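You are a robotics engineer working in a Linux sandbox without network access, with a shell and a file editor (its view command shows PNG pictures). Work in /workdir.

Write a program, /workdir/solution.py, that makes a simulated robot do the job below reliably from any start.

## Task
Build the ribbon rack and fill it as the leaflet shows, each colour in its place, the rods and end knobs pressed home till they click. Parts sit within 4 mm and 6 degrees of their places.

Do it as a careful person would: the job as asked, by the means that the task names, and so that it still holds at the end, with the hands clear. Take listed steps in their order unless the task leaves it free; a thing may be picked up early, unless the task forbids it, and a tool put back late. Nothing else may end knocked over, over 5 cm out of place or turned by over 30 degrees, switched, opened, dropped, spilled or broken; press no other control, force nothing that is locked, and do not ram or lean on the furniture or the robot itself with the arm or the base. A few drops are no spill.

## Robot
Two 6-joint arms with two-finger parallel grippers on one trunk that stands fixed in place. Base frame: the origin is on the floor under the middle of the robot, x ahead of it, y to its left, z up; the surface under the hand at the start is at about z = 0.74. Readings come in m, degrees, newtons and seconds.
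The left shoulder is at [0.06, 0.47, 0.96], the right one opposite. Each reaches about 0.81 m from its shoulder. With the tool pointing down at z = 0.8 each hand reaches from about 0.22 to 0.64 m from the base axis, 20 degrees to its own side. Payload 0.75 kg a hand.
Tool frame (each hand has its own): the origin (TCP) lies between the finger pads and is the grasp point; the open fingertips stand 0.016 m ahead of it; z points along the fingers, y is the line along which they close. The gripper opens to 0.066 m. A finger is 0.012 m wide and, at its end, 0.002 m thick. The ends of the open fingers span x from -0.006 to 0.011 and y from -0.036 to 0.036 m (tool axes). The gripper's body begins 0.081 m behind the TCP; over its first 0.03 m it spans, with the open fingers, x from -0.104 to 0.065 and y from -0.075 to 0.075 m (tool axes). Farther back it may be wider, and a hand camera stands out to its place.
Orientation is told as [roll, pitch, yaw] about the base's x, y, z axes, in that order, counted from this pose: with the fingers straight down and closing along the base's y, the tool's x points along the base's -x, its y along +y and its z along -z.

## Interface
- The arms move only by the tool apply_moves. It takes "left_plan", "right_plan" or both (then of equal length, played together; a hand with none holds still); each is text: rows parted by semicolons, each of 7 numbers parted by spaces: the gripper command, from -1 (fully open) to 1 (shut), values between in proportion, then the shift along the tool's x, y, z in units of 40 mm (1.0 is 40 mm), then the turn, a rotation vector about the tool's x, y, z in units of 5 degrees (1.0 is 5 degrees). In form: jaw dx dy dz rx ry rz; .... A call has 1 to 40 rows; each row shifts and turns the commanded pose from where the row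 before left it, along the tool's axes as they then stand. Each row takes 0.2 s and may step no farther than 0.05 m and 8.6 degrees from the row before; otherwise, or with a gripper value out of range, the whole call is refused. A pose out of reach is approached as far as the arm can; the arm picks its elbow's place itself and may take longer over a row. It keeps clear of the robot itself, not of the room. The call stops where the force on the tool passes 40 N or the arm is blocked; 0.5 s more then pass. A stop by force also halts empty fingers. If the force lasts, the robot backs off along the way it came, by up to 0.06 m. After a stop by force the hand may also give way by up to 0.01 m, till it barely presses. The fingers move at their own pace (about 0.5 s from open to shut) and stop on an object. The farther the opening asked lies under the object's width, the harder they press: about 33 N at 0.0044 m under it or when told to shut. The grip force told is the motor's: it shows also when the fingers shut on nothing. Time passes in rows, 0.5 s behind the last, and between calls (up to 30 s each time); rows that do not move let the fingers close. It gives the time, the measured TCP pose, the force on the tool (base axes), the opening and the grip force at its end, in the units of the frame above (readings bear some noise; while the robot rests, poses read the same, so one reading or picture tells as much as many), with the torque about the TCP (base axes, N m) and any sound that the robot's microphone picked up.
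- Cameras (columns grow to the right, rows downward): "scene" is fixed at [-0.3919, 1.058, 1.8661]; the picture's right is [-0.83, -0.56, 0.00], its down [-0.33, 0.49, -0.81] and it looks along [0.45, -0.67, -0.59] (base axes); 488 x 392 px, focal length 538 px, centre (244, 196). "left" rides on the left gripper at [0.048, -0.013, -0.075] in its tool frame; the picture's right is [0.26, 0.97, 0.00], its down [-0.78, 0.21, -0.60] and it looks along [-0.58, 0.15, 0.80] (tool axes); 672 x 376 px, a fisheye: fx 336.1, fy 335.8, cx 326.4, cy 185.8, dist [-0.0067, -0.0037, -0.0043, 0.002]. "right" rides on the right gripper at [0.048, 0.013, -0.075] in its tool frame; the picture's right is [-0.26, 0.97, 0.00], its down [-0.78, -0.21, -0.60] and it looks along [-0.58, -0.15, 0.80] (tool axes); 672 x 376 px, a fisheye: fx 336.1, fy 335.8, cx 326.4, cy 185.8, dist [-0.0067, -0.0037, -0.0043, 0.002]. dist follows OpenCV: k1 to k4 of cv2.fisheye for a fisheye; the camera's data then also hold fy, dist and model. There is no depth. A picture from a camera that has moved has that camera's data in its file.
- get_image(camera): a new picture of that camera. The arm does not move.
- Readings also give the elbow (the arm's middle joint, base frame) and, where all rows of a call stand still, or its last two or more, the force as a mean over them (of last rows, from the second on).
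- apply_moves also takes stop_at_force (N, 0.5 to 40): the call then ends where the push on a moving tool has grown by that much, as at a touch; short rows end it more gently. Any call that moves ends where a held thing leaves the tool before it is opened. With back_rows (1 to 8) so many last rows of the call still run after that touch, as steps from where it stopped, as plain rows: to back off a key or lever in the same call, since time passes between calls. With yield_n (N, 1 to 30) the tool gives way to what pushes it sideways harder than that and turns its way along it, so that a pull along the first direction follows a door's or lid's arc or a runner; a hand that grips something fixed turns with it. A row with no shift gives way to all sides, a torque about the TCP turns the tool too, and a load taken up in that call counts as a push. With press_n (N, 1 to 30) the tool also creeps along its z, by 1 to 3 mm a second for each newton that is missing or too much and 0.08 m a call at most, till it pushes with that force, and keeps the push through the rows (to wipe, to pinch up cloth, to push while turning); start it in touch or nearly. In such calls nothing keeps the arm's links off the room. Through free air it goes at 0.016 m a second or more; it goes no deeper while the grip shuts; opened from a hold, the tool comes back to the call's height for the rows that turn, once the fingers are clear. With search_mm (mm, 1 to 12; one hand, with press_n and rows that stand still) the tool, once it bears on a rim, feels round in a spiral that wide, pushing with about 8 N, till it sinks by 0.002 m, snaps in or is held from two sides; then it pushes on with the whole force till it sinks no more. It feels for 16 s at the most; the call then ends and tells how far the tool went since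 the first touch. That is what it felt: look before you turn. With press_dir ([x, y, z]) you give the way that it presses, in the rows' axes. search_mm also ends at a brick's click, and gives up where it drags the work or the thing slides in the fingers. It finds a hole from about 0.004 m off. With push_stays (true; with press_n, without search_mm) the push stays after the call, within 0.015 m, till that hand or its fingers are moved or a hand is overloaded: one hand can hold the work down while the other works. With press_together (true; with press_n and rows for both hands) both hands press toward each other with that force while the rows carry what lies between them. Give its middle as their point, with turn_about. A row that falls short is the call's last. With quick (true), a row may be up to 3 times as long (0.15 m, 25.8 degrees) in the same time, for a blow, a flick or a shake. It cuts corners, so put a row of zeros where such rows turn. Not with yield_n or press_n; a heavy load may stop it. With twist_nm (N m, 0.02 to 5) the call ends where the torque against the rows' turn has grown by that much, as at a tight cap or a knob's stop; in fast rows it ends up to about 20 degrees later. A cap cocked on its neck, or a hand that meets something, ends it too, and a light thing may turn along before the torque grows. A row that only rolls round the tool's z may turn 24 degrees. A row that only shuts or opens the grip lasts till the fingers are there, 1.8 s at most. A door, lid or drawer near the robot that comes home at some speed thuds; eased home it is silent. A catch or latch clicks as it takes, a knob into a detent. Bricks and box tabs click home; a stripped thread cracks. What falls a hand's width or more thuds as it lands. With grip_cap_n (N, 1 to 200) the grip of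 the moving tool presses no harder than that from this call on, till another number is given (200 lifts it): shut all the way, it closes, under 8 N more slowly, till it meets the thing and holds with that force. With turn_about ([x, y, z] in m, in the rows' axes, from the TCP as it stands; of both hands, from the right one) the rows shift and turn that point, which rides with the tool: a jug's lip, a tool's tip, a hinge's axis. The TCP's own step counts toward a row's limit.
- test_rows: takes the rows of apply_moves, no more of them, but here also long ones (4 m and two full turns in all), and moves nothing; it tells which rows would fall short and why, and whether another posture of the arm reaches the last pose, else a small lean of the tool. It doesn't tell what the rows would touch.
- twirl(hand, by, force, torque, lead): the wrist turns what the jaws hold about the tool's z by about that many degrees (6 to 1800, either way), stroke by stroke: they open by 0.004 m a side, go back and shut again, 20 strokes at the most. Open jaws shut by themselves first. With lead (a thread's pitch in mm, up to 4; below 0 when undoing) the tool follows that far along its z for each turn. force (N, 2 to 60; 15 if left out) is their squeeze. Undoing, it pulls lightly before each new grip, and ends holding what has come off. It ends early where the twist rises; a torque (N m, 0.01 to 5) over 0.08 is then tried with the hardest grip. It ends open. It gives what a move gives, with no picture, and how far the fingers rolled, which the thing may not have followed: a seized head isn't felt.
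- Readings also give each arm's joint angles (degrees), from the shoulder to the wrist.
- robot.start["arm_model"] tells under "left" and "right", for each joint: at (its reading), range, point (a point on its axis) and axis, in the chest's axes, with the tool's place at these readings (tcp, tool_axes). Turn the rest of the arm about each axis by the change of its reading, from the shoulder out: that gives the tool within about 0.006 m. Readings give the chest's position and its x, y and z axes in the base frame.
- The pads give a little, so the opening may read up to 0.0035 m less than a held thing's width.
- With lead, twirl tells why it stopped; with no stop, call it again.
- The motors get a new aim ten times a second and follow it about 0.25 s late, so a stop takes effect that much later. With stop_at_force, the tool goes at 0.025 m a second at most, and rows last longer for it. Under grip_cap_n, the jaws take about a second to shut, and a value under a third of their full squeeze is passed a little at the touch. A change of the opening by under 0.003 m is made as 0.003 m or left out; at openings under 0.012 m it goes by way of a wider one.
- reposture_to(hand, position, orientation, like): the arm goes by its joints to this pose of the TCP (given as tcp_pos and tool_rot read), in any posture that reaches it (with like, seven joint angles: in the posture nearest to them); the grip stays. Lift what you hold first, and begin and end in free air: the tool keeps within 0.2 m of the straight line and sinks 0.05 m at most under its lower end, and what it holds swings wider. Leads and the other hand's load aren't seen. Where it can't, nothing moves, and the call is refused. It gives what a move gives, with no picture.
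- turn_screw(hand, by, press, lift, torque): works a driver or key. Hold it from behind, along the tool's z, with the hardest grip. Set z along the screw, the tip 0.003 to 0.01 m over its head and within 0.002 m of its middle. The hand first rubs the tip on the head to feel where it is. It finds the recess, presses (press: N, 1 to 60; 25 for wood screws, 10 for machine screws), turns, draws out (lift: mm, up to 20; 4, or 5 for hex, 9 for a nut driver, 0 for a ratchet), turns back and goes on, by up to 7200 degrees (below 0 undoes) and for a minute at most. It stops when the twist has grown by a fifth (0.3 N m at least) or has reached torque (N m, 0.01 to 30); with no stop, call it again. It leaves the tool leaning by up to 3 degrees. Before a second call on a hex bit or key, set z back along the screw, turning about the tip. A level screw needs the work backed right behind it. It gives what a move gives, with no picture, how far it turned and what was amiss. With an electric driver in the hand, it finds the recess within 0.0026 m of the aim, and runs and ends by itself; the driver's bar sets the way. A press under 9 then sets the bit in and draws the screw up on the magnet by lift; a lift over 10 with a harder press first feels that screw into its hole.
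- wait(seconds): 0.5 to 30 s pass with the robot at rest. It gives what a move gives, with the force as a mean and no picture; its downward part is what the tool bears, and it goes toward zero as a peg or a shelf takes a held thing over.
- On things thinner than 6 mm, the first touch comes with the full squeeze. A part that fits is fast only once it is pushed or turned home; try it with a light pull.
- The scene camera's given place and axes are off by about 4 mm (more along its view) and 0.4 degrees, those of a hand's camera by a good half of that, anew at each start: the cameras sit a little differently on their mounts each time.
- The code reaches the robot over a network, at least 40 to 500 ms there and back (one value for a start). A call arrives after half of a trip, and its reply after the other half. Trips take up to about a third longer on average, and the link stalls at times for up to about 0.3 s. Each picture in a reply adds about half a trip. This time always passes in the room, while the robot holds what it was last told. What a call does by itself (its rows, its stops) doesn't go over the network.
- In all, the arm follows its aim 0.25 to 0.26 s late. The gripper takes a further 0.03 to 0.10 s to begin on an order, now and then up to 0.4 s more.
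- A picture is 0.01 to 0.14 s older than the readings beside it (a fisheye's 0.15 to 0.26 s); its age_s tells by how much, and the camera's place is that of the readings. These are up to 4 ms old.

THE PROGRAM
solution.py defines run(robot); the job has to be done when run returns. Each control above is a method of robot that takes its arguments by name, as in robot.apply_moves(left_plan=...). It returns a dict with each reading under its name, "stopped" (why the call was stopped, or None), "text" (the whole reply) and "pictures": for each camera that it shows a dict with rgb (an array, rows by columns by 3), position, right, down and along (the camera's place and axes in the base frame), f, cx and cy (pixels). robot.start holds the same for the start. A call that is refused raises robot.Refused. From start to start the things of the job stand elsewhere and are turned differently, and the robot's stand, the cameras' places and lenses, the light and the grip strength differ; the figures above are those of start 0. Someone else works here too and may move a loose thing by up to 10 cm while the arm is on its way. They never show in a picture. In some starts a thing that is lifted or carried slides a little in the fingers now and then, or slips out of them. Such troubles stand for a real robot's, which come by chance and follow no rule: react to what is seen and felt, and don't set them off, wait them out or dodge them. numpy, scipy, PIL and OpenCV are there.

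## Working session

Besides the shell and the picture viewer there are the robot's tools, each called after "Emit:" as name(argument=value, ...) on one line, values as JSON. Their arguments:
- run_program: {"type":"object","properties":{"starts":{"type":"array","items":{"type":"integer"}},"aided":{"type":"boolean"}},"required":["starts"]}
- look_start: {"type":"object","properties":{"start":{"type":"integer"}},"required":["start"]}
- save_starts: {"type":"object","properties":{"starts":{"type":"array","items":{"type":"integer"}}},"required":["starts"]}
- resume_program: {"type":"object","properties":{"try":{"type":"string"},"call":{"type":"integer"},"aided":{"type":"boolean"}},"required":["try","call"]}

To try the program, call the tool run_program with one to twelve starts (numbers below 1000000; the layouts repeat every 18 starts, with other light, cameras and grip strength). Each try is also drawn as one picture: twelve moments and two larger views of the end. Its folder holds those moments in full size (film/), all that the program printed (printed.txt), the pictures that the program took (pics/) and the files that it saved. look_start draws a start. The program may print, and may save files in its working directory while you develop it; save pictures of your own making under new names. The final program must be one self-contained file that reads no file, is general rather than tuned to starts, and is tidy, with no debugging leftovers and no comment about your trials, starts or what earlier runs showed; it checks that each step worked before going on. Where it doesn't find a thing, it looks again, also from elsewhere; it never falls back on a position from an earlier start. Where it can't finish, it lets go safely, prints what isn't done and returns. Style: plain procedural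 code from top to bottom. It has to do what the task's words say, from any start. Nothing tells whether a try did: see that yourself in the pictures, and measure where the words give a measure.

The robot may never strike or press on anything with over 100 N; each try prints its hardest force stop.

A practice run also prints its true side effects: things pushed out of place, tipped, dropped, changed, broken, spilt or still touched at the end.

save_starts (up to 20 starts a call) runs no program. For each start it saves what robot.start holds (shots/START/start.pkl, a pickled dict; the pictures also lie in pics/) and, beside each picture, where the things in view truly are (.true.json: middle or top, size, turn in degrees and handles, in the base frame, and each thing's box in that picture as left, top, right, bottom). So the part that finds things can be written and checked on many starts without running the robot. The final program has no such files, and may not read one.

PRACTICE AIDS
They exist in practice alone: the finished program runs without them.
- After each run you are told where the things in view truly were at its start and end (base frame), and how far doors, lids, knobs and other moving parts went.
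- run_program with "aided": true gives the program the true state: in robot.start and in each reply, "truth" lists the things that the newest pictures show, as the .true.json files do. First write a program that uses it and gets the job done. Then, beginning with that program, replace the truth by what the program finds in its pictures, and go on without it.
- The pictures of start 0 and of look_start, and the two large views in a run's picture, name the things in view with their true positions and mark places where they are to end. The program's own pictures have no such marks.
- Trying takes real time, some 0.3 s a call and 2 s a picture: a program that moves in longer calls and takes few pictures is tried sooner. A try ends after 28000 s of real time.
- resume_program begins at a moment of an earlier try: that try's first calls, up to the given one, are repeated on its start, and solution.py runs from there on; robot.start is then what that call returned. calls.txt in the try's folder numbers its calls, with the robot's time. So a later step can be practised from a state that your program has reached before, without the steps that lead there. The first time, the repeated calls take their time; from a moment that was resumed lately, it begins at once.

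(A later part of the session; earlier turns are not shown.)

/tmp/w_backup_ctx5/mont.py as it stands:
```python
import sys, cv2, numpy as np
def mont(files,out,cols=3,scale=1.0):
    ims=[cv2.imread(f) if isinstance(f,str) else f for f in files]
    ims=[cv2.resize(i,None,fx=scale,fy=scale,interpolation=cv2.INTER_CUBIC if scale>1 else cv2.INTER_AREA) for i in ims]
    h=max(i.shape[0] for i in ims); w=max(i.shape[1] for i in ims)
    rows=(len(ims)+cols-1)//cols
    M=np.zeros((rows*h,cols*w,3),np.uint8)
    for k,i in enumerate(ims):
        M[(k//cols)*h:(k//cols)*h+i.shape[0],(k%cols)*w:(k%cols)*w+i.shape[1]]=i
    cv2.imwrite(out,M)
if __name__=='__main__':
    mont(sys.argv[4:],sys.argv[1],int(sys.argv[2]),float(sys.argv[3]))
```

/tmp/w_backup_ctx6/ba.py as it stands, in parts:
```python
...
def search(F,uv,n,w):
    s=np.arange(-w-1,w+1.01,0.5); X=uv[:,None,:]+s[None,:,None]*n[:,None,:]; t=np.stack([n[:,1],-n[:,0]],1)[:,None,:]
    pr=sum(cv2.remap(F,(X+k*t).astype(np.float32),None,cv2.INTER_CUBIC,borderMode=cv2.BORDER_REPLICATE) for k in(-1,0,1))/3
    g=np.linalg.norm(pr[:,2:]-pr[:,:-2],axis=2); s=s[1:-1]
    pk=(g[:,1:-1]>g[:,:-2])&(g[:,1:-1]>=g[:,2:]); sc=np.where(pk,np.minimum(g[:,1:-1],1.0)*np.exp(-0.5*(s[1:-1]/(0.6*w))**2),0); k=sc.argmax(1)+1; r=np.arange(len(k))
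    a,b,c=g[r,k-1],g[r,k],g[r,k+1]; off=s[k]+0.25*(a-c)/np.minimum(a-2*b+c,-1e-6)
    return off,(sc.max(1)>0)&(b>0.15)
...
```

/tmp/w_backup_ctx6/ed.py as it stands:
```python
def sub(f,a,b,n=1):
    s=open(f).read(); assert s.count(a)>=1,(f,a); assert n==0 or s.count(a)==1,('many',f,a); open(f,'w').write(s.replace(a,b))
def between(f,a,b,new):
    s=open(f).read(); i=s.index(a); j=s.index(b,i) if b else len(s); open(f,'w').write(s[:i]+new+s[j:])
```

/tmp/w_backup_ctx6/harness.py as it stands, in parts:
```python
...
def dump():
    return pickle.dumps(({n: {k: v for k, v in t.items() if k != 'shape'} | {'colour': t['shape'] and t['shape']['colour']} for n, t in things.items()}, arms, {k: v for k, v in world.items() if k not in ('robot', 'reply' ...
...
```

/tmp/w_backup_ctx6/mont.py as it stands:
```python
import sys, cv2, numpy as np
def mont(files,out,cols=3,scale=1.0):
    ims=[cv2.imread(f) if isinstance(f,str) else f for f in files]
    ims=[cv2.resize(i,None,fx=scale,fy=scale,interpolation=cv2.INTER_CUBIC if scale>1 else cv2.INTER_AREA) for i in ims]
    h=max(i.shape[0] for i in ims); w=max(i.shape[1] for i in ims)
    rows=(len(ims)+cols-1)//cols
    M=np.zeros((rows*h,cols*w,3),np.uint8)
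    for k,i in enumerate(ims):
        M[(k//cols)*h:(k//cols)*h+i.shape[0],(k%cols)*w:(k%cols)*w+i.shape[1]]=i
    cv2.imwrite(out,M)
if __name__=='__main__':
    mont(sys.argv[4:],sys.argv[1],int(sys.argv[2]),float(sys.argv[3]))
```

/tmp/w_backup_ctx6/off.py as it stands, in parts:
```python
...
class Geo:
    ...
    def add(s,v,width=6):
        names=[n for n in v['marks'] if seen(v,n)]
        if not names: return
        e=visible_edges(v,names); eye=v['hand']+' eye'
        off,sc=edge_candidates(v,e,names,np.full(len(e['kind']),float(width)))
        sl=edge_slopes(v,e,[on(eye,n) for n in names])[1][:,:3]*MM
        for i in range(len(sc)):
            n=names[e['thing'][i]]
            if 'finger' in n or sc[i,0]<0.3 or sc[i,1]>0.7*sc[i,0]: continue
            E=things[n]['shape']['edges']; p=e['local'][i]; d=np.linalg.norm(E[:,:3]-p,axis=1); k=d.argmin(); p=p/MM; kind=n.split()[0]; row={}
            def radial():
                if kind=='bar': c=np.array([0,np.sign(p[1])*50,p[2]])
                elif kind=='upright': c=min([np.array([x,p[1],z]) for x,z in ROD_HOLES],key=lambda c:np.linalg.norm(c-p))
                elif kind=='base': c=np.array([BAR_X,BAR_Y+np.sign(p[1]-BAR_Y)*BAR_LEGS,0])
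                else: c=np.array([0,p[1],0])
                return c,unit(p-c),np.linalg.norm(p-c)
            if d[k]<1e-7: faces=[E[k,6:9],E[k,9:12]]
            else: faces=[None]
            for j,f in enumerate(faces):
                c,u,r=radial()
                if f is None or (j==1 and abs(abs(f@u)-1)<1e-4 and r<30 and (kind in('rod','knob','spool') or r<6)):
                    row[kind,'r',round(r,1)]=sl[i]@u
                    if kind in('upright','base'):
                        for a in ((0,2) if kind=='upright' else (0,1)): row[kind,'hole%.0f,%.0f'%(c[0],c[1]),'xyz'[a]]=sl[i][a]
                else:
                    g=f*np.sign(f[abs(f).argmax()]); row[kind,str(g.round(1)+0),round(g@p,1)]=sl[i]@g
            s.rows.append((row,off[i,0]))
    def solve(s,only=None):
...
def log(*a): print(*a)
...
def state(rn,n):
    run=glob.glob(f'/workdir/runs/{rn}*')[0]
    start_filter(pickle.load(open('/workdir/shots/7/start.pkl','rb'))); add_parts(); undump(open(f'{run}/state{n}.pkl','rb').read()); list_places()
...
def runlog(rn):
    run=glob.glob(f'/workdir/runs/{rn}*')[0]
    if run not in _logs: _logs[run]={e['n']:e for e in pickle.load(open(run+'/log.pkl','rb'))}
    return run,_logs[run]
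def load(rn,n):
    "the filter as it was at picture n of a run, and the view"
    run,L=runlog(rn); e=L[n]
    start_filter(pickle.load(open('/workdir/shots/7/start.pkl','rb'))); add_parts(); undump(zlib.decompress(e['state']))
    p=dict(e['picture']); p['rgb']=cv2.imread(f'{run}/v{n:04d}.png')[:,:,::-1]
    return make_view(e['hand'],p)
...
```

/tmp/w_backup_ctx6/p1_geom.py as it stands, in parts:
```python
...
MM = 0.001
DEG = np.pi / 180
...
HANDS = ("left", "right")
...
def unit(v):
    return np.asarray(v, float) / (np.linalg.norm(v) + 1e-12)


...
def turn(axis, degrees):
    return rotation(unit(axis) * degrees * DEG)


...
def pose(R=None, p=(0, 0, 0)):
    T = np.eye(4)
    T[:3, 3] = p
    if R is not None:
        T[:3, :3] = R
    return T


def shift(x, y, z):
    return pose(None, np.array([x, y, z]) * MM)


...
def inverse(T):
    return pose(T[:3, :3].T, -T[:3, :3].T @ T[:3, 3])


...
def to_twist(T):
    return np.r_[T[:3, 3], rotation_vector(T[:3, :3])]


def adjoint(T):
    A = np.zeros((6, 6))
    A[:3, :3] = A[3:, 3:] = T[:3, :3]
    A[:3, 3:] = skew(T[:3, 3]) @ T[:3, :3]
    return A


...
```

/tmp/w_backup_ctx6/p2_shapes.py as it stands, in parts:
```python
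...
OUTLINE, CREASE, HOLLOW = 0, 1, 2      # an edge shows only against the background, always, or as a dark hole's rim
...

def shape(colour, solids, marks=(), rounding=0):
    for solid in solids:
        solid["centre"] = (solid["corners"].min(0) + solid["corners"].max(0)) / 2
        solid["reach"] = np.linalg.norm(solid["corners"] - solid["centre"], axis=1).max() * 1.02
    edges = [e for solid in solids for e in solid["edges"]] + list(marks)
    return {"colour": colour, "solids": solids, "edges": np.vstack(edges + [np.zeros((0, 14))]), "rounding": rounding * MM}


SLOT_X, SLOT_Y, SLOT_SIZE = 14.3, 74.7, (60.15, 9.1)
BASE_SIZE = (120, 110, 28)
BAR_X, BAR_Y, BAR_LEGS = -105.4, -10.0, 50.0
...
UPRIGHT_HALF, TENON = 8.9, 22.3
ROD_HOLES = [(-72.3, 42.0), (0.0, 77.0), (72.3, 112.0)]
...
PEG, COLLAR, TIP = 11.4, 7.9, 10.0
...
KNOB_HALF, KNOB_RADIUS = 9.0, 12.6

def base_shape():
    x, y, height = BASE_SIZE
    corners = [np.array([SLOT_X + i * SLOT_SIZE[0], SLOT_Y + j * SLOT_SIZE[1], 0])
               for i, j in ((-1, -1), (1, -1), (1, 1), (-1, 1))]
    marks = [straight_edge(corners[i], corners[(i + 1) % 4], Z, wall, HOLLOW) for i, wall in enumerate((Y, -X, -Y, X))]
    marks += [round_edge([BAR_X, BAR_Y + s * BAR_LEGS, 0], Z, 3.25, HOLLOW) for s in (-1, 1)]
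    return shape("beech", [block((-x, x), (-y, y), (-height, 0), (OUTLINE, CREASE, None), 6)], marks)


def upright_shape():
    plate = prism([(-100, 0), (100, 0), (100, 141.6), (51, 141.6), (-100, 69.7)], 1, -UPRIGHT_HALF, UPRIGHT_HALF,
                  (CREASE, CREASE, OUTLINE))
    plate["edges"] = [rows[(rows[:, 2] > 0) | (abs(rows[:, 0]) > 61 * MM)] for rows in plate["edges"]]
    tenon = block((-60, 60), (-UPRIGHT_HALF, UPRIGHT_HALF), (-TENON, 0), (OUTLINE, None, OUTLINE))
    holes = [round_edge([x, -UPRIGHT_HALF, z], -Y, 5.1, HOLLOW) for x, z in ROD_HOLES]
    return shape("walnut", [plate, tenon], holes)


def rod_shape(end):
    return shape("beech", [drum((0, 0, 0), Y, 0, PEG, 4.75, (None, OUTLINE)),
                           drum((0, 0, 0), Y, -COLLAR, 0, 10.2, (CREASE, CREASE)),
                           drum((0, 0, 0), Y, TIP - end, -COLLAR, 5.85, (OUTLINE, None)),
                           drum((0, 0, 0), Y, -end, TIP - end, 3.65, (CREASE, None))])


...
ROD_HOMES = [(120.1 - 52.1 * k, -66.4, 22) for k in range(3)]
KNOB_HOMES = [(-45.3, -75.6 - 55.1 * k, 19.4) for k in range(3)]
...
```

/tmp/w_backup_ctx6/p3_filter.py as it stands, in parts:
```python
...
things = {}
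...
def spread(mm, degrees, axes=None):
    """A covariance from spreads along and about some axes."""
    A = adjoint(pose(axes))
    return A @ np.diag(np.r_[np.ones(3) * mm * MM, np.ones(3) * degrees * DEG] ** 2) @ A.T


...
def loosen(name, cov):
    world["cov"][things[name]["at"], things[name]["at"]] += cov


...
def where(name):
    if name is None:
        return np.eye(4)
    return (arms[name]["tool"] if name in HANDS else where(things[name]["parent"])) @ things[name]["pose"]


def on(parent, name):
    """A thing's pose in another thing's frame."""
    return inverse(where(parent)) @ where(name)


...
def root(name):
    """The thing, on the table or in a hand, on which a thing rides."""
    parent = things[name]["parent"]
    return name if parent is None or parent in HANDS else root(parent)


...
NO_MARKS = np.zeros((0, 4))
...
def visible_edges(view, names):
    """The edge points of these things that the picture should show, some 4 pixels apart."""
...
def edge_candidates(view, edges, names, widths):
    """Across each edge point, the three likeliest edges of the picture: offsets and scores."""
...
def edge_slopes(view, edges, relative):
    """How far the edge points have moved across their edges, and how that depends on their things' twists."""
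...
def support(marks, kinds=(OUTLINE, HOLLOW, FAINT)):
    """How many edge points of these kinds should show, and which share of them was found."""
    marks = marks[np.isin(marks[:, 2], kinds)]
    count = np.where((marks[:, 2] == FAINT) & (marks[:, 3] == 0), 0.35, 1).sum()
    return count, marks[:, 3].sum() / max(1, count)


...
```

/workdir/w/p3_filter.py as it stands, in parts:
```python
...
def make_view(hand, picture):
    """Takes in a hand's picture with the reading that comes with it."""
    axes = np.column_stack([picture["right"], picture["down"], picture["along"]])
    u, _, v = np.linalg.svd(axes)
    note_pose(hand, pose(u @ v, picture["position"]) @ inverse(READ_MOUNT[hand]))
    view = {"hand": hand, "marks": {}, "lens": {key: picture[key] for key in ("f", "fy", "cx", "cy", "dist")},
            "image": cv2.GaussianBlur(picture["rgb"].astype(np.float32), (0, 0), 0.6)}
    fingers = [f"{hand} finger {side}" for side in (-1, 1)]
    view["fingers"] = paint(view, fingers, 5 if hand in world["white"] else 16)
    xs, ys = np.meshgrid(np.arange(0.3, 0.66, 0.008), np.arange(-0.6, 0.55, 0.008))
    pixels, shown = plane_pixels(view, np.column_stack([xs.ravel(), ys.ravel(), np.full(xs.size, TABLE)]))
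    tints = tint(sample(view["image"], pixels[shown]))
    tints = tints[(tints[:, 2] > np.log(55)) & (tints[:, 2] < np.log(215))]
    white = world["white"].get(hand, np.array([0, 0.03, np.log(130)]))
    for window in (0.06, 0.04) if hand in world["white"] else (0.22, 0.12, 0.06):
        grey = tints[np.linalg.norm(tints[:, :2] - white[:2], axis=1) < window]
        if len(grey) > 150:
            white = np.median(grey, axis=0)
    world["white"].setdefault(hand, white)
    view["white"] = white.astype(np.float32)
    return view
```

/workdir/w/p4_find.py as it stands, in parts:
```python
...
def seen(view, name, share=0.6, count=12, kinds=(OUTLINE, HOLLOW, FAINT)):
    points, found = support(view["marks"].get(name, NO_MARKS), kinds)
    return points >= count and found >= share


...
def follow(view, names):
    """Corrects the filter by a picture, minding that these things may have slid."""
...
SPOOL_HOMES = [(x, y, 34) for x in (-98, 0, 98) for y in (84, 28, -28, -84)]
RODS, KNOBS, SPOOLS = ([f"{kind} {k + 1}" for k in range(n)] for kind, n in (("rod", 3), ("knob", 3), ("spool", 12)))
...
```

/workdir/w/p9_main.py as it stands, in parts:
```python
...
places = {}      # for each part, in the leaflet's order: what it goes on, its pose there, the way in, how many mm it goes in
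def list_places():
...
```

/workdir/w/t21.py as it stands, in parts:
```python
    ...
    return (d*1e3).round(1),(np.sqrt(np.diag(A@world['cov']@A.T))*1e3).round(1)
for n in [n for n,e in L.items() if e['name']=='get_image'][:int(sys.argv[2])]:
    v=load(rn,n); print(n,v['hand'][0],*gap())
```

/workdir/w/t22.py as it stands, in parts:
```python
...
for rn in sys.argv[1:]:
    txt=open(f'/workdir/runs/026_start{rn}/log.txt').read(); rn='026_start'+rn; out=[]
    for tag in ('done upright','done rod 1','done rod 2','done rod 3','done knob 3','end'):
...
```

View /workdir/w/a.png

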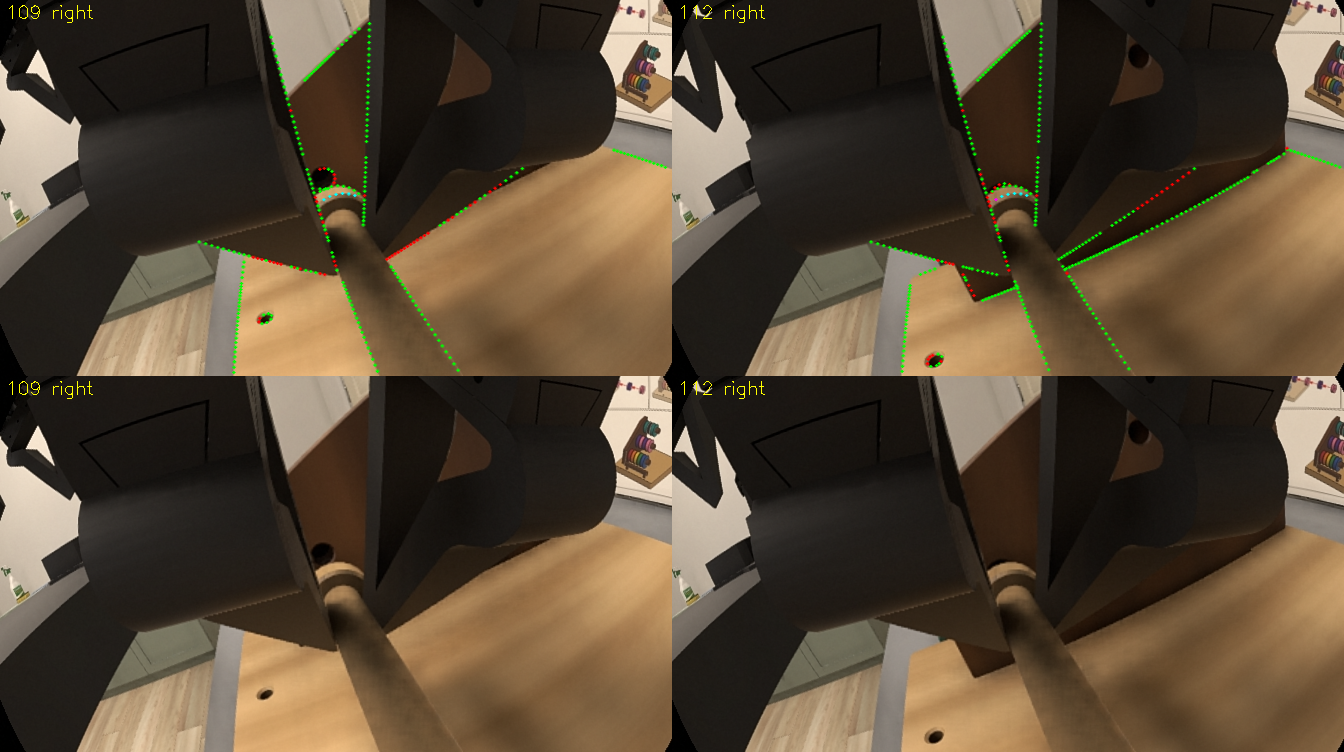

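```bash
cd /workdir/w; cat > cal1.py <<'E'
# collects edge residuals of the rack's parts
from off import *
import re
out=[]
for rn in sys.argv[2:]:
    run,L=runlog(rn); txt=open(run+'/log.txt').read()
    ns=[n for n,e in L.items() if e['name']=='get_image' and 'marks' in e and support(e['marks'].get('base',NO_MARKS))[0]>60 and support(e['marks']['base'])[1]>0.75 and 'names' in e]
    m=re.search(r'== done rod 3 call (\d+)',txt); m2=re.search(r'== done spool \d+ call (\d+)\nstep \w+ knob 1',txt)
    last={}
    for n in ns:
        e=L[n]; p=np.array(e['picture']['position']); h=e['hand']
        if h in last and np.linalg.norm(p-last[h])<0.015: continue
        if m and m2 and int(m.group(1))<n<int(m2.group(1)) and n%3: continue
        last[h]=p
        v=load(rn,n); list_places(); follow(v,e['names'])
        names=[x for x in v['marks'] if root(x)=='base' and seen(v,x,0.6,6) and 'spool' not in x]
        if 'base' not in names: continue
        ed=visible_edges(v,names); eye=h+' eye'
        off,sc=edge_candidates(v,ed,names,np.full(len(ed['kind']),6.0))
        sl=edge_slopes(v,ed,[on(eye,x) for x in names])[1]
        out.append(dict(rn=rn,n=n,hand=h,names=names,ed=ed,off=off,sc=sc,sl=sl,poses={x:on('base',x) for x in names},eye=on('base',eye),all={x:on('base',x) for x in ['upright']+RODS if root(x)=='base'}))
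    print(rn,len(out),flush=True)
pickle.dump(out,open(sys.argv[1],'wb'))
E
(time python3 cal1.py /tmp/calA.pkl 026_start216 026_start217 026_start219 026_start220 026_start221) > /tmp/a.txt 2>&1 &
(time python3 cal1.py /tmp/calB.pkl 026_start222 026_start224 026_start229 026_start230 026_start232) > /tmp/b.txt 2>&1; wait; cat /tmp/a.txt /tmp/b.txt; python3 - <<'E'
import json,glob
f=sorted(glob.glob('/workdir/shots/7/pics/*scene*.true.json'))[0]
d=json.load(open(f)); d=d if isinstance(d,list) else d.get('things',d)
for t in d[:40]:
    if 'spool' not in str(t)[:60] or 'red' in str(t)[:60]: print({k:v for k,v in t.items() if k!='box'})
E
```

```text
026_start216 42
026_start217 99
026_start219 180
026_start220 232
026_start221 266

real	0m55.993s
user	0m54.440s
sys	0m0.869s
026_start222 50
026_start224 94
026_start229 151
026_start230 188
026_start232 239

real	0m53.325s
user	0m51.509s
sys	0m0.851s
{'name': 'rack base', 'centre': [0.439, -0.089, 0.754], 'size': [0.22, 0.24, 0.028], 'yaw': -92.0, 'tilt': 0, 'foot_top_z': [0.74, 0.768]}
{'name': 'rack upright', 'centre': [0.447, 0.315, 0.828], 'size': [0.2, 0.164, 0.018], 'yaw': -3.0, 'tilt': 90, 'foot_top_z': [0.746, 0.91]}
{'name': 'guide bar', 'centre': [0.329, 0.202, 0.768], 'size': [0.128, 0.014, 0.04], 'yaw': -93.0, 'tilt': 0, 'foot_top_z': [0.748, 0.788]}
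{'name': 'long rod', 'centre': [0.56, 0.195, 0.762], 'size': [0.022, 0.022, 0.124], 'yaw': -3.0, 'tilt': 90, 'foot_top_z': [0.75, 0.774]}
```

```bash
cd /workdir/w; cat > cal2.py <<'E'
from off import *
D=pickle.load(open('/tmp/calA.pkl','rb'))+pickle.load(open('/tmp/calB.pkl','rb'))
state('026_start216',17)
def row_of(n,p,kind_,pull):
    E=things[n]['shape']['edges']; d=np.linalg.norm(E[:,:3]-p,axis=1); k=d.argmin(); p=p/MM; kind=n if 'rod' in n else n.split()[0]; row={}
    if kind=='bar': c=np.array([0,np.sign(p[1])*50,p[2]])
    elif kind=='upright': c=min([np.array([x,p[1],z]) for x,z in ROD_HOLES],key=lambda c:np.linalg.norm(c-p))
    elif kind=='base': c=np.array([BAR_X,BAR_Y+np.sign(p[1]-BAR_Y)*BAR_LEGS,0])
    else: c=np.array([0,p[1],0])
    u,r=unit(p-c),np.linalg.norm(p-c)
    faces=[E[k,6:9],E[k,9:12]] if d[k]<1e-7 else [None]
    for j,f in enumerate(faces):
        if f is None or (j==1 and abs(abs(f@u)-1)<1e-4 and r<30 and ('rod' in n or r<6)):
            row[kind[:3] if 'rod' in n else kind,'r',round(r,1)]=pull@u
            if kind in('upright','base'):
                for a in ((0,2) if kind=='upright' else (0,1)): row[kind,'hole%.0f,%.0f'%(c[0],c[1]),'xyz'[a]]=pull[a]
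        else:
            g=f*np.sign(f[abs(f).argmax()]); row[kind,str(g.round(1)+0),round(g@p,1)]=pull@g
    return row
pics=[]; keys={}
for d in D:
    names=[x for x in d['names'] if x in ['base','upright']+RODS]; ed=d['ed']; rows=[]; B=[]; b=[]
    U=d['all'].get('upright')
    for i in range(len(d['sc'])):
        n=d['names'][ed['thing'][i]]; sc=d['sc'][i]
        if n not in names or sc[0]<0.3 or sc[1]>0.6*sc[0]: continue
        sl=d['sl'][i]; P=d['poses'][n]; row=row_of(n,ed['local'][i],ed['kind'][i],sl[:3]*MM)
        row['px',things[n]['shape']['colour'],int(ed['kind'][i])]=1
        loc=np.zeros(6+3+9); loc[:6]=sl@adjoint(inverse(P)); res=d['off'][i,0]
        if n!='base':
            S=places['upright'][1]; nominal=S if n=='upright' else S@places[n][1]
            t=to_twist(inverse(P)@nominal); 
            if n!='upright': t=to_twist(inverse(P)@nominal@pose(turn(Y,to_twist(inverse(nominal)@P)[4]/DEG))); assert abs(t[4])<0.01
            res-=sl@t; a=sl@adjoint(inverse(P)@S@shift(0,0,-11)); loc[6:9]=a[[1,3,5]]
            if n!='upright':
                k=9+3*RODS.index(n); a=sl@adjoint(inverse(P)@nominal@shift(0,5,0)); loc[k:k+3]=a[[1,3,5]]
                for ax in (0,2): row[n,'at','xyz'[ax]]=a[ax]*MM
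        for k in row: keys.setdefault(k,len(keys))
        rows.append(row); B.append(loc); b.append(res)
    if len(b)>40: pics.append((rows,np.array(B),np.array(b),d))
prior=np.diag(1/np.r_[[5*MM]*3,[2*DEG]*3,0.15*MM,0.8*DEG,0.15*DEG,[0.3*MM,1*DEG,1*DEG]*3]**2)
P=[]
for rows,B,b,d in pics:
    A=np.zeros((len(b),len(keys)))
    for i,r in enumerate(rows):
        for k,x in r.items(): A[i,keys[k]]=x
    P.append([A,B,b,np.zeros(18)])
fixed={k:1e4 if (k[0]=='base' and k[2] in(120,-120,110,-110,0,-28) and 'hole' not in k[1] and FIX) else 0.3 for FIX in [int(sys.argv[1])] for k in keys}
x=np.zeros(len(keys))
for c in (6,4,3,2,1.5,1,.8,.8):
    H=np.diag([fixed[k] for k in keys]).astype(float); g=np.zeros(len(keys)); keep=[]
    for p in P:
        A,B,b,y=p; w=1/(1+((b-A@x-B@y)/c)**2)**2/3
        C=np.linalg.inv(B.T@(B*w[:,None])+prior); AB=A.T@(B*w[:,None])
        H+=A.T@(A*w[:,None])-AB@C@AB.T; g+=A.T@(w*b)-AB@C@(B.T@(w*b)); keep.append((C,w))
    x=np.linalg.solve(H,g)
    for p,(C,w) in zip(P,keep): p[3]=C@(p[1].T@(w*(p[2]-p[0]@x)))
r=np.concatenate([p[2]-p[0]@x-p[1]@p[3] for p in P]); print(len(P),len(r),'median res',np.median(abs(r)),'inl',np.mean(abs(r)<1))
sd=np.sqrt(np.diag(np.linalg.inv(H))); last=None
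for k in sorted(keys,key=str):
    if sd[keys[k]]<0.6:
        if k[0]!=last: print('\n'+k[0],end=': '); last=k[0]
        print(k[1],k[2],'%+.2f(%.2f)'%(x[keys[k]],sd[keys[k]]),end=' | ')
print()
Y_=np.array([p[3][6:]*np.tile([1e3,1/DEG,1/DEG],4) for p in P]); print('mean',Y_.mean(0),'\nsd',Y_.std(0))
E
python3 cal2.py 1; python3 cal2.py 0
```

```text
505 83804 median res 0.14084942394041217 inl 0.9300152737339507

base: [0. 0. 1.] -28.0 +0.02(0.01) | [0. 0. 1.] 0.0 -0.02(0.01) | [0. 1. 0.] -110.0 -0.00(0.01) | [0. 1. 0.] 110.0 +0.00(0.01) | [0. 1. 0.] 65.6 -0.71(0.09) | [0. 1. 0.] 83.8 +0.20(0.07) | [1. 0. 0.] -120.0 -0.00(0.01) | [1. 0. 0.] -45.8 +0.86(0.26) | [1. 0. 0.] 120.0 +0.00(0.01) | [1. 0. 0.] 74.4 -1.69(0.32) | hole-105,-60 x +0.68(0.09) | hole-105,-60 y -0.36(0.13) | hole-105,40 x +0.57(0.11) | hole-105,40 y -0.62(0.13) | r 3.2 -0.28(0.07) | 
px: beech 0 -0.88(0.04) | beech 1 -0.31(0.05) | beech 2 -0.54(0.07) | beech 3 -1.04(0.09) | walnut 0 +0.08(0.08) | walnut 1 -0.13(0.04) | walnut 2 +0.29(0.29) | walnut 3 +0.29(0.20) | 
rod 1: [0. 1. 0.] -101.4 -0.27(0.44) | [0. 1. 0.] -111.4 +0.12(0.31) | [0. 1. 0.] -7.9 +0.39(0.26) | [0. 1. 0.] 0.0 +0.50(0.23) | at x +1.61(0.09) | at z -0.76(0.15) | 
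rod 2: [0. 1. 0.] -7.9 -0.30(0.33) | [0. 1. 0.] -82.9 +0.33(0.31) | [0. 1. 0.] -92.9 +0.13(0.25) | [0. 1. 0.] 0.0 -0.01(0.39) | at x +1.17(0.22) | at z -0.88(0.14) | 
rod 3: [0. 1. 0.] -64.4 +0.26(0.44) | [0. 1. 0.] -7.9 -0.41(0.47) | [0. 1. 0.] -74.4 +0.30(0.35) | at x +0.89(0.42) | at z -1.31(0.18) | 
rod: r 10.2 +1.21(0.07) | r 3.6 +0.58(0.07) | r 5.8 +0.53(0.03) | 
upright: [-0.4  0.   0.9] 105.9 -1.48(0.06) | [0. 0. 1.] 0.0 -0.31(0.07) | [0. 0. 1.] 141.6 -1.40(0.10) | [0. 1. 0.] -8.9 +0.30(0.08) | [0. 1. 0.] 8.9 -0.04(0.08) | [1. 0. 0.] -100.0 +1.86(0.07) | [1. 0. 0.] 100.0 +0.55(0.13) | hole-72,-9 x +1.53(0.26) | hole-72,-9 z -0.12(0.27) | hole0,-9 x +0.99(0.26) | hole0,-9 z -0.46(0.25) | hole72,-9 x +0.79(0.47) | hole72,-9 z -0.83(0.38) | r 5.1 +0.00(0.29) | 
mean [ 0.    0.12  0.    0.    0.   -0.02  0.    0.    0.    0.    0.   -0.  ] 
sd [0.01 0.3  0.01 0.01 0.07 0.1  0.01 0.06 0.06 0.   0.03 0.02]
505 83804 median res 0.11891173487771547 inl 0.9642737816810654

base: [0. 0. 1.] -28.0 +3.11(0.25) | [0. 0. 1.] 0.0 +0.22(0.23) | [0. 1. 0.] -110.0 +0.28(0.23) | [0. 1. 0.] 110.0 -0.03(0.25) | [0. 1. 0.] 65.6 -0.61(0.23) | [0. 1. 0.] 83.8 +0.77(0.23) | [1. 0. 0.] -120.0 -0.28(0.21) | [1. 0. 0.] -45.8 -0.46(0.30) | [1. 0. 0.] 120.0 -0.58(0.29) | [1. 0. 0.] 74.4 -0.50(0.39) | hole-105,-60 x -0.05(0.22) | hole-105,-60 y -0.25(0.23) | hole-105,40 x -0.29(0.22) | hole-105,40 y -0.18(0.23) | r 3.2 +0.19(0.07) | 
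px: beech 0 +0.21(0.05) | beech 1 +0.08(0.04) | beech 2 +0.24(0.06) | beech 3 +0.03(0.09) | walnut 0 +0.15(0.07) | walnut 1 -0.14(0.04) | walnut 2 +0.26(0.28) | walnut 3 +0.28(0.20) | 
rod 1: [0. 1. 0.] -101.4 +0.05(0.46) | [0. 1. 0.] -111.4 +0.15(0.36) | [0. 1. 0.] -7.9 +0.65(0.33) | [0. 1. 0.] 0.0 +0.22(0.31) | at x +0.90(0.20) | at z +0.23(0.24) | 
rod 2: [0. 1. 0.] -7.9 +0.51(0.37) | [0. 1. 0.] -82.9 +0.60(0.35) | [0. 1. 0.] -92.9 +0.34(0.30) | [0. 1. 0.] 0.0 +0.04(0.41) | at x +0.75(0.29) | at z +0.12(0.22) | 
rod 3: [0. 1. 0.] -64.4 +0.74(0.47) | [0. 1. 0.] -7.9 +0.34(0.49) | [0. 1. 0.] -74.4 +0.69(0.39) | at x +0.74(0.47) | at z -0.10(0.24) | 
rod: r 10.2 +0.67(0.07) | r 3.6 +0.02(0.08) | r 5.8 +0.09(0.04) | 
upright: [-0.4  0.   0.9] 105.9 -0.22(0.17) | [0. 0. 1.] 0.0 +0.63(0.24) | [0. 0. 1.] 141.6 +0.03(0.18) | [0. 1. 0.] -8.9 +0.49(0.23) | [0. 1. 0.] 8.9 +0.17(0.23) | [1. 0. 0.] -100.0 +1.05(0.20) | [1. 0. 0.] 100.0 +0.16(0.29) | hole-72,-9 x +0.84(0.31) | hole-72,-9 z +0.75(0.31) | hole0,-9 x +0.50(0.32) | hole0,-9 z +0.63(0.30) | hole72,-9 x +0.46(0.52) | hole72,-9 z +0.20(0.41) | r 5.1 -0.01(0.28) | 
mean [ 0.    0.1  -0.    0.    0.   -0.01  0.    0.01 -0.    0.    0.   -0.  ] 
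sd [0.01 0.25 0.01 0.01 0.08 0.11 0.   0.06 0.05 0.   0.03 0.02]
```

```bash
cd /workdir/w; rm -rf /tmp/w_backup_ctx7; cp -r /workdir/w /tmp/w_backup_ctx7; python3 - <<'E'
from ed import *
sub('p2_shapes.py','(-height, 0), (OUTLINE, CREASE, None), 6)','(FEET - height, 0), (OUTLINE, CREASE, None), 6)')
sub('p2_shapes.py','BASE_SIZE = (120, 110, 28)','BASE_SIZE, FEET = (120, 110, 28), 3')
sub('p2_shapes.py','-COLLAR, 0, 10.2,','-COLLAR, 0, 10.9,')
sub('p2_shapes.py','-COLLAR, 5.85,','-COLLAR, 5.95,')
E
cat > cal1.py <<'E'
# collects edge residuals of all things
from off import *
import re
out=[]
for rn in sys.argv[2:]:
    run,L=runlog(rn); txt=open(run+'/log.txt').read()
    ns=[n for n,e in L.items() if e['name']=='get_image' and 'marks' in e and 'names' in e and e['marks']]
    m=re.search(r'== done rod 3 call (\d+)',txt); m2=re.search(r'== done spool \d+ call (\d+)\nstep \w+ knob 1',txt)
    last={}
    for n in ns:
        e=L[n]; p=np.array(e['picture']['position']); h=e['hand']
        if h in last and np.linalg.norm(p-last[h][0])<0.015 and n-last[h][1]<14: continue
        if m and m2 and int(m.group(1))<n<int(m2.group(1)) and n%3: continue
        last[h]=p,n
        v=load(rn,n); list_places()
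        for x in ('base','mat','tray'): loosen(x,spread(0.7,0.2))
        follow(v,e['names'])
        names=[x for x in v['marks'] if seen(v,x,0.6,6) and 'finger' not in x]
        if not names: continue
        ed=visible_edges(v,names); eye=h+' eye'
        off,sc=edge_candidates(v,ed,names,np.full(len(ed['kind']),6.0))
        sl=edge_slopes(v,ed,[on(eye,x) for x in names])[1]
        out.append(dict(rn=rn,n=n,hand=h,names=names,ed=ed,off=off,sc=sc,sl=sl,poses={x:where(x) for x in names+['base','mat','tray']},parents={x:things[x]['parent'] for x in things},fast={x:things[x].get('fast') for x in things},seats={x:places[x][:2] for x in places}))
    print(rn,len(out),flush=True)
pickle.dump(out,open(sys.argv[1],'wb'))
E
(time python3 cal1.py /tmp/calA.pkl 026_start216 026_start217 026_start219 026_start220 026_start221) > /tmp/a.txt 2>&1 &
(time python3 cal1.py /tmp/calB.pkl 026_start222 026_start224 026_start229 026_start230 026_start232) > /tmp/b.txt 2>&1; wait; grep -h 026 /tmp/a.txt /tmp/b.txt | tail -1
cat > cal2.py <<'E'
from off import *
D=pickle.load(open('/tmp/calA.pkl','rb'))+pickle.load(open('/tmp/calB.pkl','rb'))
state('026_start216',17)
HOME={'upright':shift(0.3,-0.4,6+TENON)}
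HOME.update({n:shift(*h) for n,h in zip(RODS+KNOBS+SPOOLS,ROD_HOMES+KNOB_HOMES+SPOOL_HOMES)})
def row_of(n,p,pull):
    E=things[n]['shape']['edges']; d=np.linalg.norm(E[:,:3]-p,axis=1); k=d.argmin(); p=p/MM; kind=n.split()[0]; row={}
    if kind=='bar': c=np.array([0,np.sign(p[1])*50,p[2]])
    elif kind=='upright': c=min([np.array([x,p[1],z]) for x,z in ROD_HOLES],key=lambda c:np.linalg.norm(c-p))
    elif kind=='base': c=np.array([BAR_X,BAR_Y+np.sign(p[1]-BAR_Y)*BAR_LEGS,0])
    else: c=np.array([0,p[1],0])
    u,r=unit(p-c),np.linalg.norm(p-c)
    if d[k]>1e-7 and things[n]['shape']['rounding'] and d[k]<1.2*MM and (kind=='bar' and p[2]>-6.5 or kind=='knob' and abs(p[1])>7.6 and r<12.55): d[k]=0
    faces=[E[k,6:9],E[k,9:12]] if d[k]<1e-7 else [None]
    for j,f in enumerate(faces):
        if f is None or (j==1 and abs(abs(f@u)-1)<1e-3 and r<30 and (kind in('rod','knob','spool') or r<6)):
            row[kind,'r',round(r if f is None else np.linalg.norm((E[k,:3]/MM-c)*([1,1,0] if kind in ('bar','base') else [1,0,1])),1)]=pull@u
            if kind in('upright','base'):
                for a in ((0,2) if kind=='upright' else (0,1)): row[kind,'hole%.0f,%.0f'%(c[0],c[1]),'xyz'[a]]=pull[a]
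        else:
            g=f*np.sign(f[abs(f).argmax()]); row[kind,str(g.round(1)+0),round(g@E[k,:3]/MM,1)]=pull@g
    return row
pics=[]; keys={}
for d in D:
    ed=d['ed']; par=d['parents']
    def top(n): return n if par[n] is None or par[n] in HANDS else top(par[n])
    for R in {top(n) for n in d['names']}:
        if R not in d['poses']: continue
        W=d['poses'][R]; rows=[]; B=[]; b=[]; loc={}; sds=[[5*MM]*3+[2*DEG]*3]
        def nominal(n):
            if n==R: return W
            return nominal(par[n])@(d['seats'][n][1] if R=='base' else HOME[n])
        def cols(n):
            if n not in loc:
                loc[n]=6*len(sds); k=n.split()[0]
                s={'upright':[0.1,0.15,0.05,0.8,0.03,0.15],'rod':[0.1,0.3,0.1,0.6,0.01,0.6],'knob':[0.1,0.3,0.1,0.7,0.01,0.7],'spool':[0.4,1.5,0.3,1.5,0.01,1.5],'bar':[0.2,0.2,0.1,0.2,1,0.2]}[k] if R=='base' else [0.3,0.5,0.05,0.3,0.05,0.3]
                sds.append(np.array(s)*np.repeat([MM,DEG],3))
            return loc[n]
        for i in range(len(d['sc'])):
            n=d['names'][ed['thing'][i]]; sc=d['sc'][i]
            if top(n)!=R or sc[0]<0.3 or sc[1]>0.6*sc[0] or (n in KNOBS and R=='base' and not d['fast'][n]): continue
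            sl=d['sl'][i]; P=d['poses'][n]; N=nominal(n)
            if n.split()[0] in ('rod','knob','spool') and n!=R:
                if (inverse(N)@P)[1,1]<0: N=N@pose(turn(X,180))
                M=inverse(N)@P; N=N@pose(turn(Y,np.arctan2(M[0,2],M[0,0])/DEG))
            if n=='bar' and (inverse(N)@P)[1,1]<0: N=N@pose(turn(Z,180))
            row=row_of(n,ed['local'][i],sl[:3]*MM); row['px','all',min(int(ed['kind'][i]),3)%3]=1
            res=d['off'][i,0]-sl@to_twist(inverse(P)@N); l={0:sl@adjoint(inverse(P)@W)}; m=n
            while m!=R:
                a=sl@adjoint(inverse(P)@nominal(m)); l[cols(m)]=a
                for ax in range(3): row['@'+R,m if 'spool' not in m else 'spool','xyz'[ax]]=a[ax]*MM
                m=par[m]
            for k in row: keys.setdefault(k,len(keys))
            rows.append(row); B.append(l); b.append(res)
        if len(b)>40:
            Bm=np.zeros((len(b),6*len(sds)))
            for i,l in enumerate(B):
                for k,a in l.items(): Bm[i,k:k+6]=a
            pics.append((rows,Bm,np.array(b),np.diag(1/np.concatenate(sds)**2)))
P=[]
for rows,B,b,prior in pics:
    A=np.zeros((len(b),len(keys)),np.float32)
    for i,r in enumerate(rows):
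        for k,x in r.items(): A[i,keys[k]]=x
    P.append([A,B,b,np.zeros(B.shape[1]),prior])
H0=np.diag([0.05 if k[0][0]=='@' else 0.5 for k in keys])
def tie(*ks):
    a=np.zeros(len(keys))
    for k,s in ks: a[keys[k]]=s
    H0[:]+=np.outer(a,a)*1e4
ax=['[1. 0. 0.]','[0. 1. 0.]','[0. 0. 1.]']
for a,h in ((0,120),(1,110)):
    tie((('base',ax[a],h),1)); tie((('base',ax[a],-h),1))
tie((('base',ax[2],0),1)); tie((('upright',ax[0],100),1),(('upright',ax[0],-100),1)); tie((('upright',ax[1],UPRIGHT_HALF),1),(('upright',ax[1],-UPRIGHT_HALF),1))
tie((('upright',ax[2],0),1)); tie((('rod',ax[1],0),1)); tie((('knob',ax[1],KNOB_HALF),1),(('knob',ax[1],-KNOB_HALF),1)); tie((('spool',ax[1],9),1),(('spool',ax[1],-9),1))
for n,a,h in (('tray',0,150),('tray',1,120),('mat',0,150)):
    tie(((n,ax[a],h),1)); tie(((n,ax[a],-h),1))
tie((('tray',ax[2],6),1)); tie((('mat',ax[2],6),1)); tie((('mat',ax[1],-221.5),1))
x=np.zeros(len(keys))
for c in (6,4,3,2,1.5,1,.8,.8):
    H=H0.copy(); g=np.zeros(len(keys)); keep=[]
    for p in P:
        A,B,b,y,prior=p; w=1/(1+((b-A@x-B@y)/c)**2)**2/3
        C=np.linalg.inv(B.T@(B*w[:,None])+prior); AB=A.T@(B*w[:,None])
        H+=A.T@(A*w[:,None])-AB@C@AB.T; g+=A.T@(w*b)-AB@C@(B.T@(w*b)); keep.append((C,w))
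    x=np.linalg.solve(H,g)
    for p,(C,w) in zip(P,keep): p[3]=C@(p[1].T@(w*(p[2]-p[0]@x)))
r=np.concatenate([p[2]-p[0]@x-p[1]@p[3] for p in P]); print(len(P),len(r),'median res',np.median(abs(r)),'inl',np.mean(abs(r)<1))
sd=np.sqrt(np.diag(np.linalg.inv(H))); last=None
for k in sorted(keys,key=str):
    if 0.011<sd[keys[k]]<0.7:
        if k[0]!=last: print('\n'+k[0],end=': '); last=k[0]
        print(dict(zip(ax,'xyz')).get(k[1],k[1]),k[2],'%+.2f(%.1f)'%(x[keys[k]],sd[keys[k]]),end=' | ')
print()
E
time python3 cal2.py
```

```text
Traceback (most recent call last):
  File "/workdir/w/cal2.py", line 25, in <module>
    ed=d['ed']; par=d['parents']
                    ~^^^^^^^^^^^
KeyError: 'parents'

real	0m0.517s
user	0m0.452s
sys	0m0.064s
```

```bash
cd /workdir/w; cat /tmp/a.txt | tail -8
```

```text
    v=load(rn,n); list_places()
                  ~~~~~~~~~~~^^
  File "core", line 1868, in list_places
StopIteration

real	0m0.658s
user	0m0.466s
sys	0m0.146s
```

```bash
cd /workdir/w; sed -i 's/if e\[.name.\]==.get_image. and .marks. in e/if n>17 and e["name"]=="get_image" and "marks" in e/' cal1.py
(time python3 cal1.py /tmp/calA.pkl 026_start216 026_start217 026_start219 026_start220 026_start221) > /tmp/a.txt 2>&1 &
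(time python3 cal1.py /tmp/calB.pkl 026_start222 026_start224 026_start229 026_start230 026_start232) > /tmp/b.txt 2>&1; wait; tail -5 /tmp/a.txt; time python3 cal2.py
```

```text
026_start221 735

real	2m33.440s
user	2m30.230s
sys	0m1.336s
2403 368556 median res 0.1510800580638017 inl 0.9213932211115814

@base: bar x +0.57(0.1) | bar y +0.16(0.3) | bar z -0.51(0.4) | knob 1 x +0.06(0.1) | knob 1 y -1.27(0.1) | knob 1 z +0.83(0.1) | knob 2 x +0.22(0.1) | knob 2 y -0.48(0.1) | knob 2 z +0.39(0.1) | knob 3 x -0.41(0.2) | knob 3 y +0.00(0.2) | knob 3 z +0.67(0.2) | rod 1 x +0.29(0.0) | rod 1 y +0.34(0.1) | rod 1 z -0.25(0.1) | rod 2 x -0.15(0.0) | rod 2 y -0.24(0.1) | rod 2 z -0.26(0.1) | rod 3 x -0.40(0.1) | rod 3 y -0.83(0.1) | rod 3 z -0.52(0.1) | spool x -0.15(0.0) | spool y +0.58(0.1) | spool z -2.00(0.0) | upright x +1.15(0.0) | upright y +0.08(0.0) | upright z +0.01(0.0) | 
@mat: knob 1 x +0.00(0.1) | knob 1 y -0.26(0.2) | knob 1 z +0.01(0.1) | knob 2 x +0.05(0.1) | knob 2 y -0.38(0.2) | knob 2 z +0.06(0.1) | knob 3 x +0.04(0.1) | knob 3 y -0.45(0.2) | knob 3 z -0.09(0.1) | rod 1 x -0.43(0.1) | rod 1 y +0.11(0.2) | rod 1 z +0.36(0.2) | rod 2 x -0.42(0.1) | rod 2 y +0.11(0.2) | rod 2 z +0.27(0.1) | rod 3 x -0.45(0.1) | rod 3 y +0.03(0.2) | rod 3 z +0.19(0.1) | upright x -0.92(0.5) | upright y -0.27(0.3) | upright z +1.25(0.3) | 
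@tray: spool x -0.01(0.1) | spool y +0.11(0.1) | spool z +0.28(0.1) | 
bar: z -6.0 -0.63(0.2) | z 6.0 +0.63(0.2) | y -64.0 +0.33(0.2) | y 64.0 -0.44(0.2) | x -7.0 +0.27(0.1) | x 7.0 -0.33(0.1) | r 10.1 -0.05(0.3) | r 10.4 -0.21(0.3) | r 11.2 -0.05(0.3) | r 11.6 -0.16(0.2) | r 12.4 -0.10(0.4) | r 12.8 -0.24(0.3) | r 13.7 -0.14(0.4) | r 14.0 -0.08(0.5) | r 14.2 -0.18(0.4) | r 14.3 -0.10(0.5) | r 14.4 -0.43(0.4) | r 14.5 -0.58(0.3) | r 15.0 +0.00(0.3) | r 15.1 -0.32(0.5) | r 16.3 -0.11(0.3) | r 17.7 -0.11(0.4) | r 19.1 -0.13(0.4) | r 2.2 +0.06(0.6) | r 2.3 +0.04(0.6) | r 2.4 +0.02(0.5) | r 2.5 +0.02(0.6) | r 2.7 +0.01(0.3) | r 2.8 +0.05(0.2) | r 2.9 -0.00(0.1) | r 20.5 -0.03(0.4) | r 21.9 -0.12(0.4) | r 23.3 -0.17(0.5) | r 24.8 -0.15(0.6) | r 26.2 -0.13(0.5) | r 27.6 -0.05(0.6) | r 29.1 -0.13(0.6) | r 3.0 -0.03(0.2) | r 30.6 -0.08(0.6) | r 32.0 -0.13(0.6) | r 33.5 -0.11(0.6) | r 36.4 -0.09(0.6) | r 37.9 -0.10(0.7) | r 4.8 -0.51(0.6) | r 4.9 -0.37(0.6) | r 5.0 -0.12(0.4) | r 5.2 +0.08(0.4) | r 5.3 +0.13(0.5) | r 5.4 +0.16(0.3) | r 5.5 +0.19(0.3) | r 5.6 +0.26(0.2) | r 5.7 +0.20(0.0) | r 7.0 -0.09(0.2) | r 7.1 -0.08(0.2) | r 7.2 -0.18(0.2) | r 7.5 -0.07(0.2) | r 7.7 -0.08(0.2) | r 8.2 -0.14(0.3) | r 8.4 -0.04(0.4) | r 8.5 -0.15(0.3) | r 9.0 -0.18(0.4) | r 9.1 -0.09(0.3) | r 9.4 -0.08(0.3) | 
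base: z -25.0 -0.49(0.0) | y 65.6 -1.01(0.1) | y 83.8 +0.86(0.1) | x -45.8 -0.07(0.2) | x 74.4 -0.75(0.4) | hole-105,-60 x +0.43(0.1) | hole-105,-60 y -0.36(0.1) | hole-105,40 x +0.08(0.1) | hole-105,40 y -0.33(0.1) | r 3.2 +0.15(0.0) | 
knob: y -9.0 +0.17(0.0) | y 9.0 -0.17(0.0) | r 12.5 +0.29(0.0) | r 12.6 +0.05(0.0) | r 4.0 +0.16(0.0) | 
mat: y 28.5 +0.37(0.3) | 
px: all 0 -0.10(0.0) | all 1 -0.04(0.0) | all 2 +0.16(0.0) | 
rod: y -101.4 +0.08(0.2) | y -111.4 +0.25(0.2) | y -64.4 +0.56(0.1) | y -7.9 +0.58(0.0) | y -74.4 +0.86(0.1) | y -82.9 +0.35(0.1) | y -92.9 +0.53(0.1) | y 11.4 +0.71(0.1) | r 10.9 +0.08(0.0) | r 3.6 +0.34(0.0) | r 4.7 +0.30(0.0) | r 5.9 +0.10(0.0) | 
spool: y -9.0 +0.14(0.0) | y 9.0 -0.14(0.0) | r 28.0 +0.04(0.0) | r 7.7 +0.26(0.0) | 
tray: z 0.0 +1.17(0.1) | 
upright: [-0.4  0.   0.9] 105.9 -0.20(0.0) | z -22.3 +0.25(0.2) | z 141.6 -0.48(0.0) | y -8.9 +0.08(0.0) | y 8.9 -0.08(0.0) | x -100.0 +0.35(0.0) | x -60.0 +0.39(0.3) | x 100.0 -0.35(0.0) | x 60.0 -0.13(0.3) | hole-72,-9 x +0.29(0.2) | hole-72,-9 z +0.43(0.2) | hole0,-9 x -0.11(0.2) | hole0,-9 z +0.18(0.2) | hole72,-9 x -0.19(0.2) | hole72,-9 z -0.17(0.2) | r 5.1 -0.08(0.1) | 
real	1m30.593s
user	1m29.328s
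sys	0m0.668s
```

```bash
cd /workdir/w; grep -n "FEET" p2_shapes.py; for s in 224 230; do sed -n '/== done knob 3/,/== done bar/p' ../runs/026_start$s/log.txt | grep -E " g (2|3)[0-9]" | cut -c1-140 | awk '{print $2,$(NF-2)}' | uniq | head -4 | tr '\n' ';'; echo; done; grep -n "SLOT_SIZE" p*.py; python3 - <<'E'
import json,glob
seen=set()
for f in sorted(glob.glob('/workdir/shots/7/pics/*.true.json')):
    d=json.load(open(f)); d=d if isinstance(d,list) else d.get('things',d)
    for t in d:
        k=(t.get('name'),str(t.get('size')))
        if k not in seen and ('spool' not in k[0] or 'red' in k[0]): seen.add(k); print(k)
E
```

```text
87:BASE_SIZE, FEET = (120, 110, 28), 3
104:    return shape("beech", [block((-x, x), (-y, y), (FEET - height, 0), (OUTLINE, CREASE, None), 6)], marks)
l 12.9;r 12.9;
l 12.7;r 12.7;
p2_shapes.py:86:SLOT_X, SLOT_Y, SLOT_SIZE = 14.3, 74.7, (60.15, 9.1)
p2_shapes.py:100:    corners = [np.array([SLOT_X + i * SLOT_SIZE[0], SLOT_Y + j * SLOT_SIZE[1], 0])
p8_job.py:77:BRIDGE = BASE_SIZE[1] - SLOT_Y - SLOT_SIZE[1]
p8_job.py:131:    middle = (SLOT_Y + SLOT_SIZE[1] + BASE_SIZE[1]) / 2
('rack base', '[0.22, 0.24, 0.028]')
('rack upright', '[0.2, 0.164, 0.018]')
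('guide bar', '[0.128, 0.014, 0.04]')
('long rod', '[0.022, 0.022, 0.124]')
```

```bash
cd /workdir/w; python3 - <<'E'
from ed import *
f='p2_shapes.py'
between(f,'SLOT_X, SLOT_Y, SLOT_SIZE','def base_shape','''SLOT_X, SLOT_Y, SLOT_HALF = 15.4, 74.75, 9.1
BASE_SIZE, FEET = (120, 110, 28), 2.5
BAR_X, BAR_Y, BAR_LEGS = -105.0, -10.1, 50.0
BAR_SHOULDER, BAR_FOOT = 21.0, 33.0
UPRIGHT_HALF, TENON = 8.85, 22.3
ROD_HOLES = [(-72.0, 42.0), (0.0, 76.9), (72.0, 111.7)]
ROD_ENDS = [111.0, 92.7, 74.3]
PEG, COLLAR, TIP = 12.0, 7.5, 9.8
SPOOL_WIDTH, SPOOL_RADIUS = 17.9, 28.0
KNOB_HALF, KNOB_RADIUS = 9.0, 12.95


''')
s=open(f).read(); print(s[s.index('SLOT_X, SLOT_Y, SLOT_HALF'):s.index('def upright_shape')])
E
cat ed.py
```

```text
SLOT_X, SLOT_Y, SLOT_HALF = 15.4, 74.75, 9.1
BASE_SIZE, FEET = (120, 110, 28), 2.5
BAR_X, BAR_Y, BAR_LEGS = -105.0, -10.1, 50.0
BAR_SHOULDER, BAR_FOOT = 21.0, 33.0
UPRIGHT_HALF, TENON = 8.85, 22.3
ROD_HOLES = [(-72.0, 42.0), (0.0, 76.9), (72.0, 111.7)]
ROD_ENDS = [111.0, 92.7, 74.3]
PEG, COLLAR, TIP = 12.0, 7.5, 9.8
SPOOL_WIDTH, SPOOL_RADIUS = 17.9, 28.0
KNOB_HALF, KNOB_RADIUS = 9.0, 12.95


def base_shape():
    x, y, height = BASE_SIZE
    corners = [np.array([SLOT_X + i * SLOT_SIZE[0], SLOT_Y + j * SLOT_SIZE[1], 0])
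               for i, j in ((-1, -1), (1, -1), (1, 1), (-1, 1))]
    marks = [straight_edge(corners[i], corners[(i + 1) % 4], Z, wall, HOLLOW) for i, wall in enumerate((Y, -X, -Y, X))]
    marks += [round_edge([BAR_X, BAR_Y + s * BAR_LEGS, 0], Z, 3.25, HOLLOW) for s in (-1, 1)]
    return shape("beech", [block((-x, x), (-y, y), (FEET - height, 0), (OUTLINE, CREASE, None), 6)], marks)



def sub(f,a,b,n=1):
    s=open(f).read(); assert s.count(a)>=1,(f,a); assert n==0 or s.count(a)==1,('many',f,a); open(f,'w').write(s.replace(a,b))
def between(f,a,b,new):
    s=open(f).read(); i=s.index(a); j=s.index(b,i) if b else len(s); open(f,'w').write(s[:i]+new+s[j:])
```

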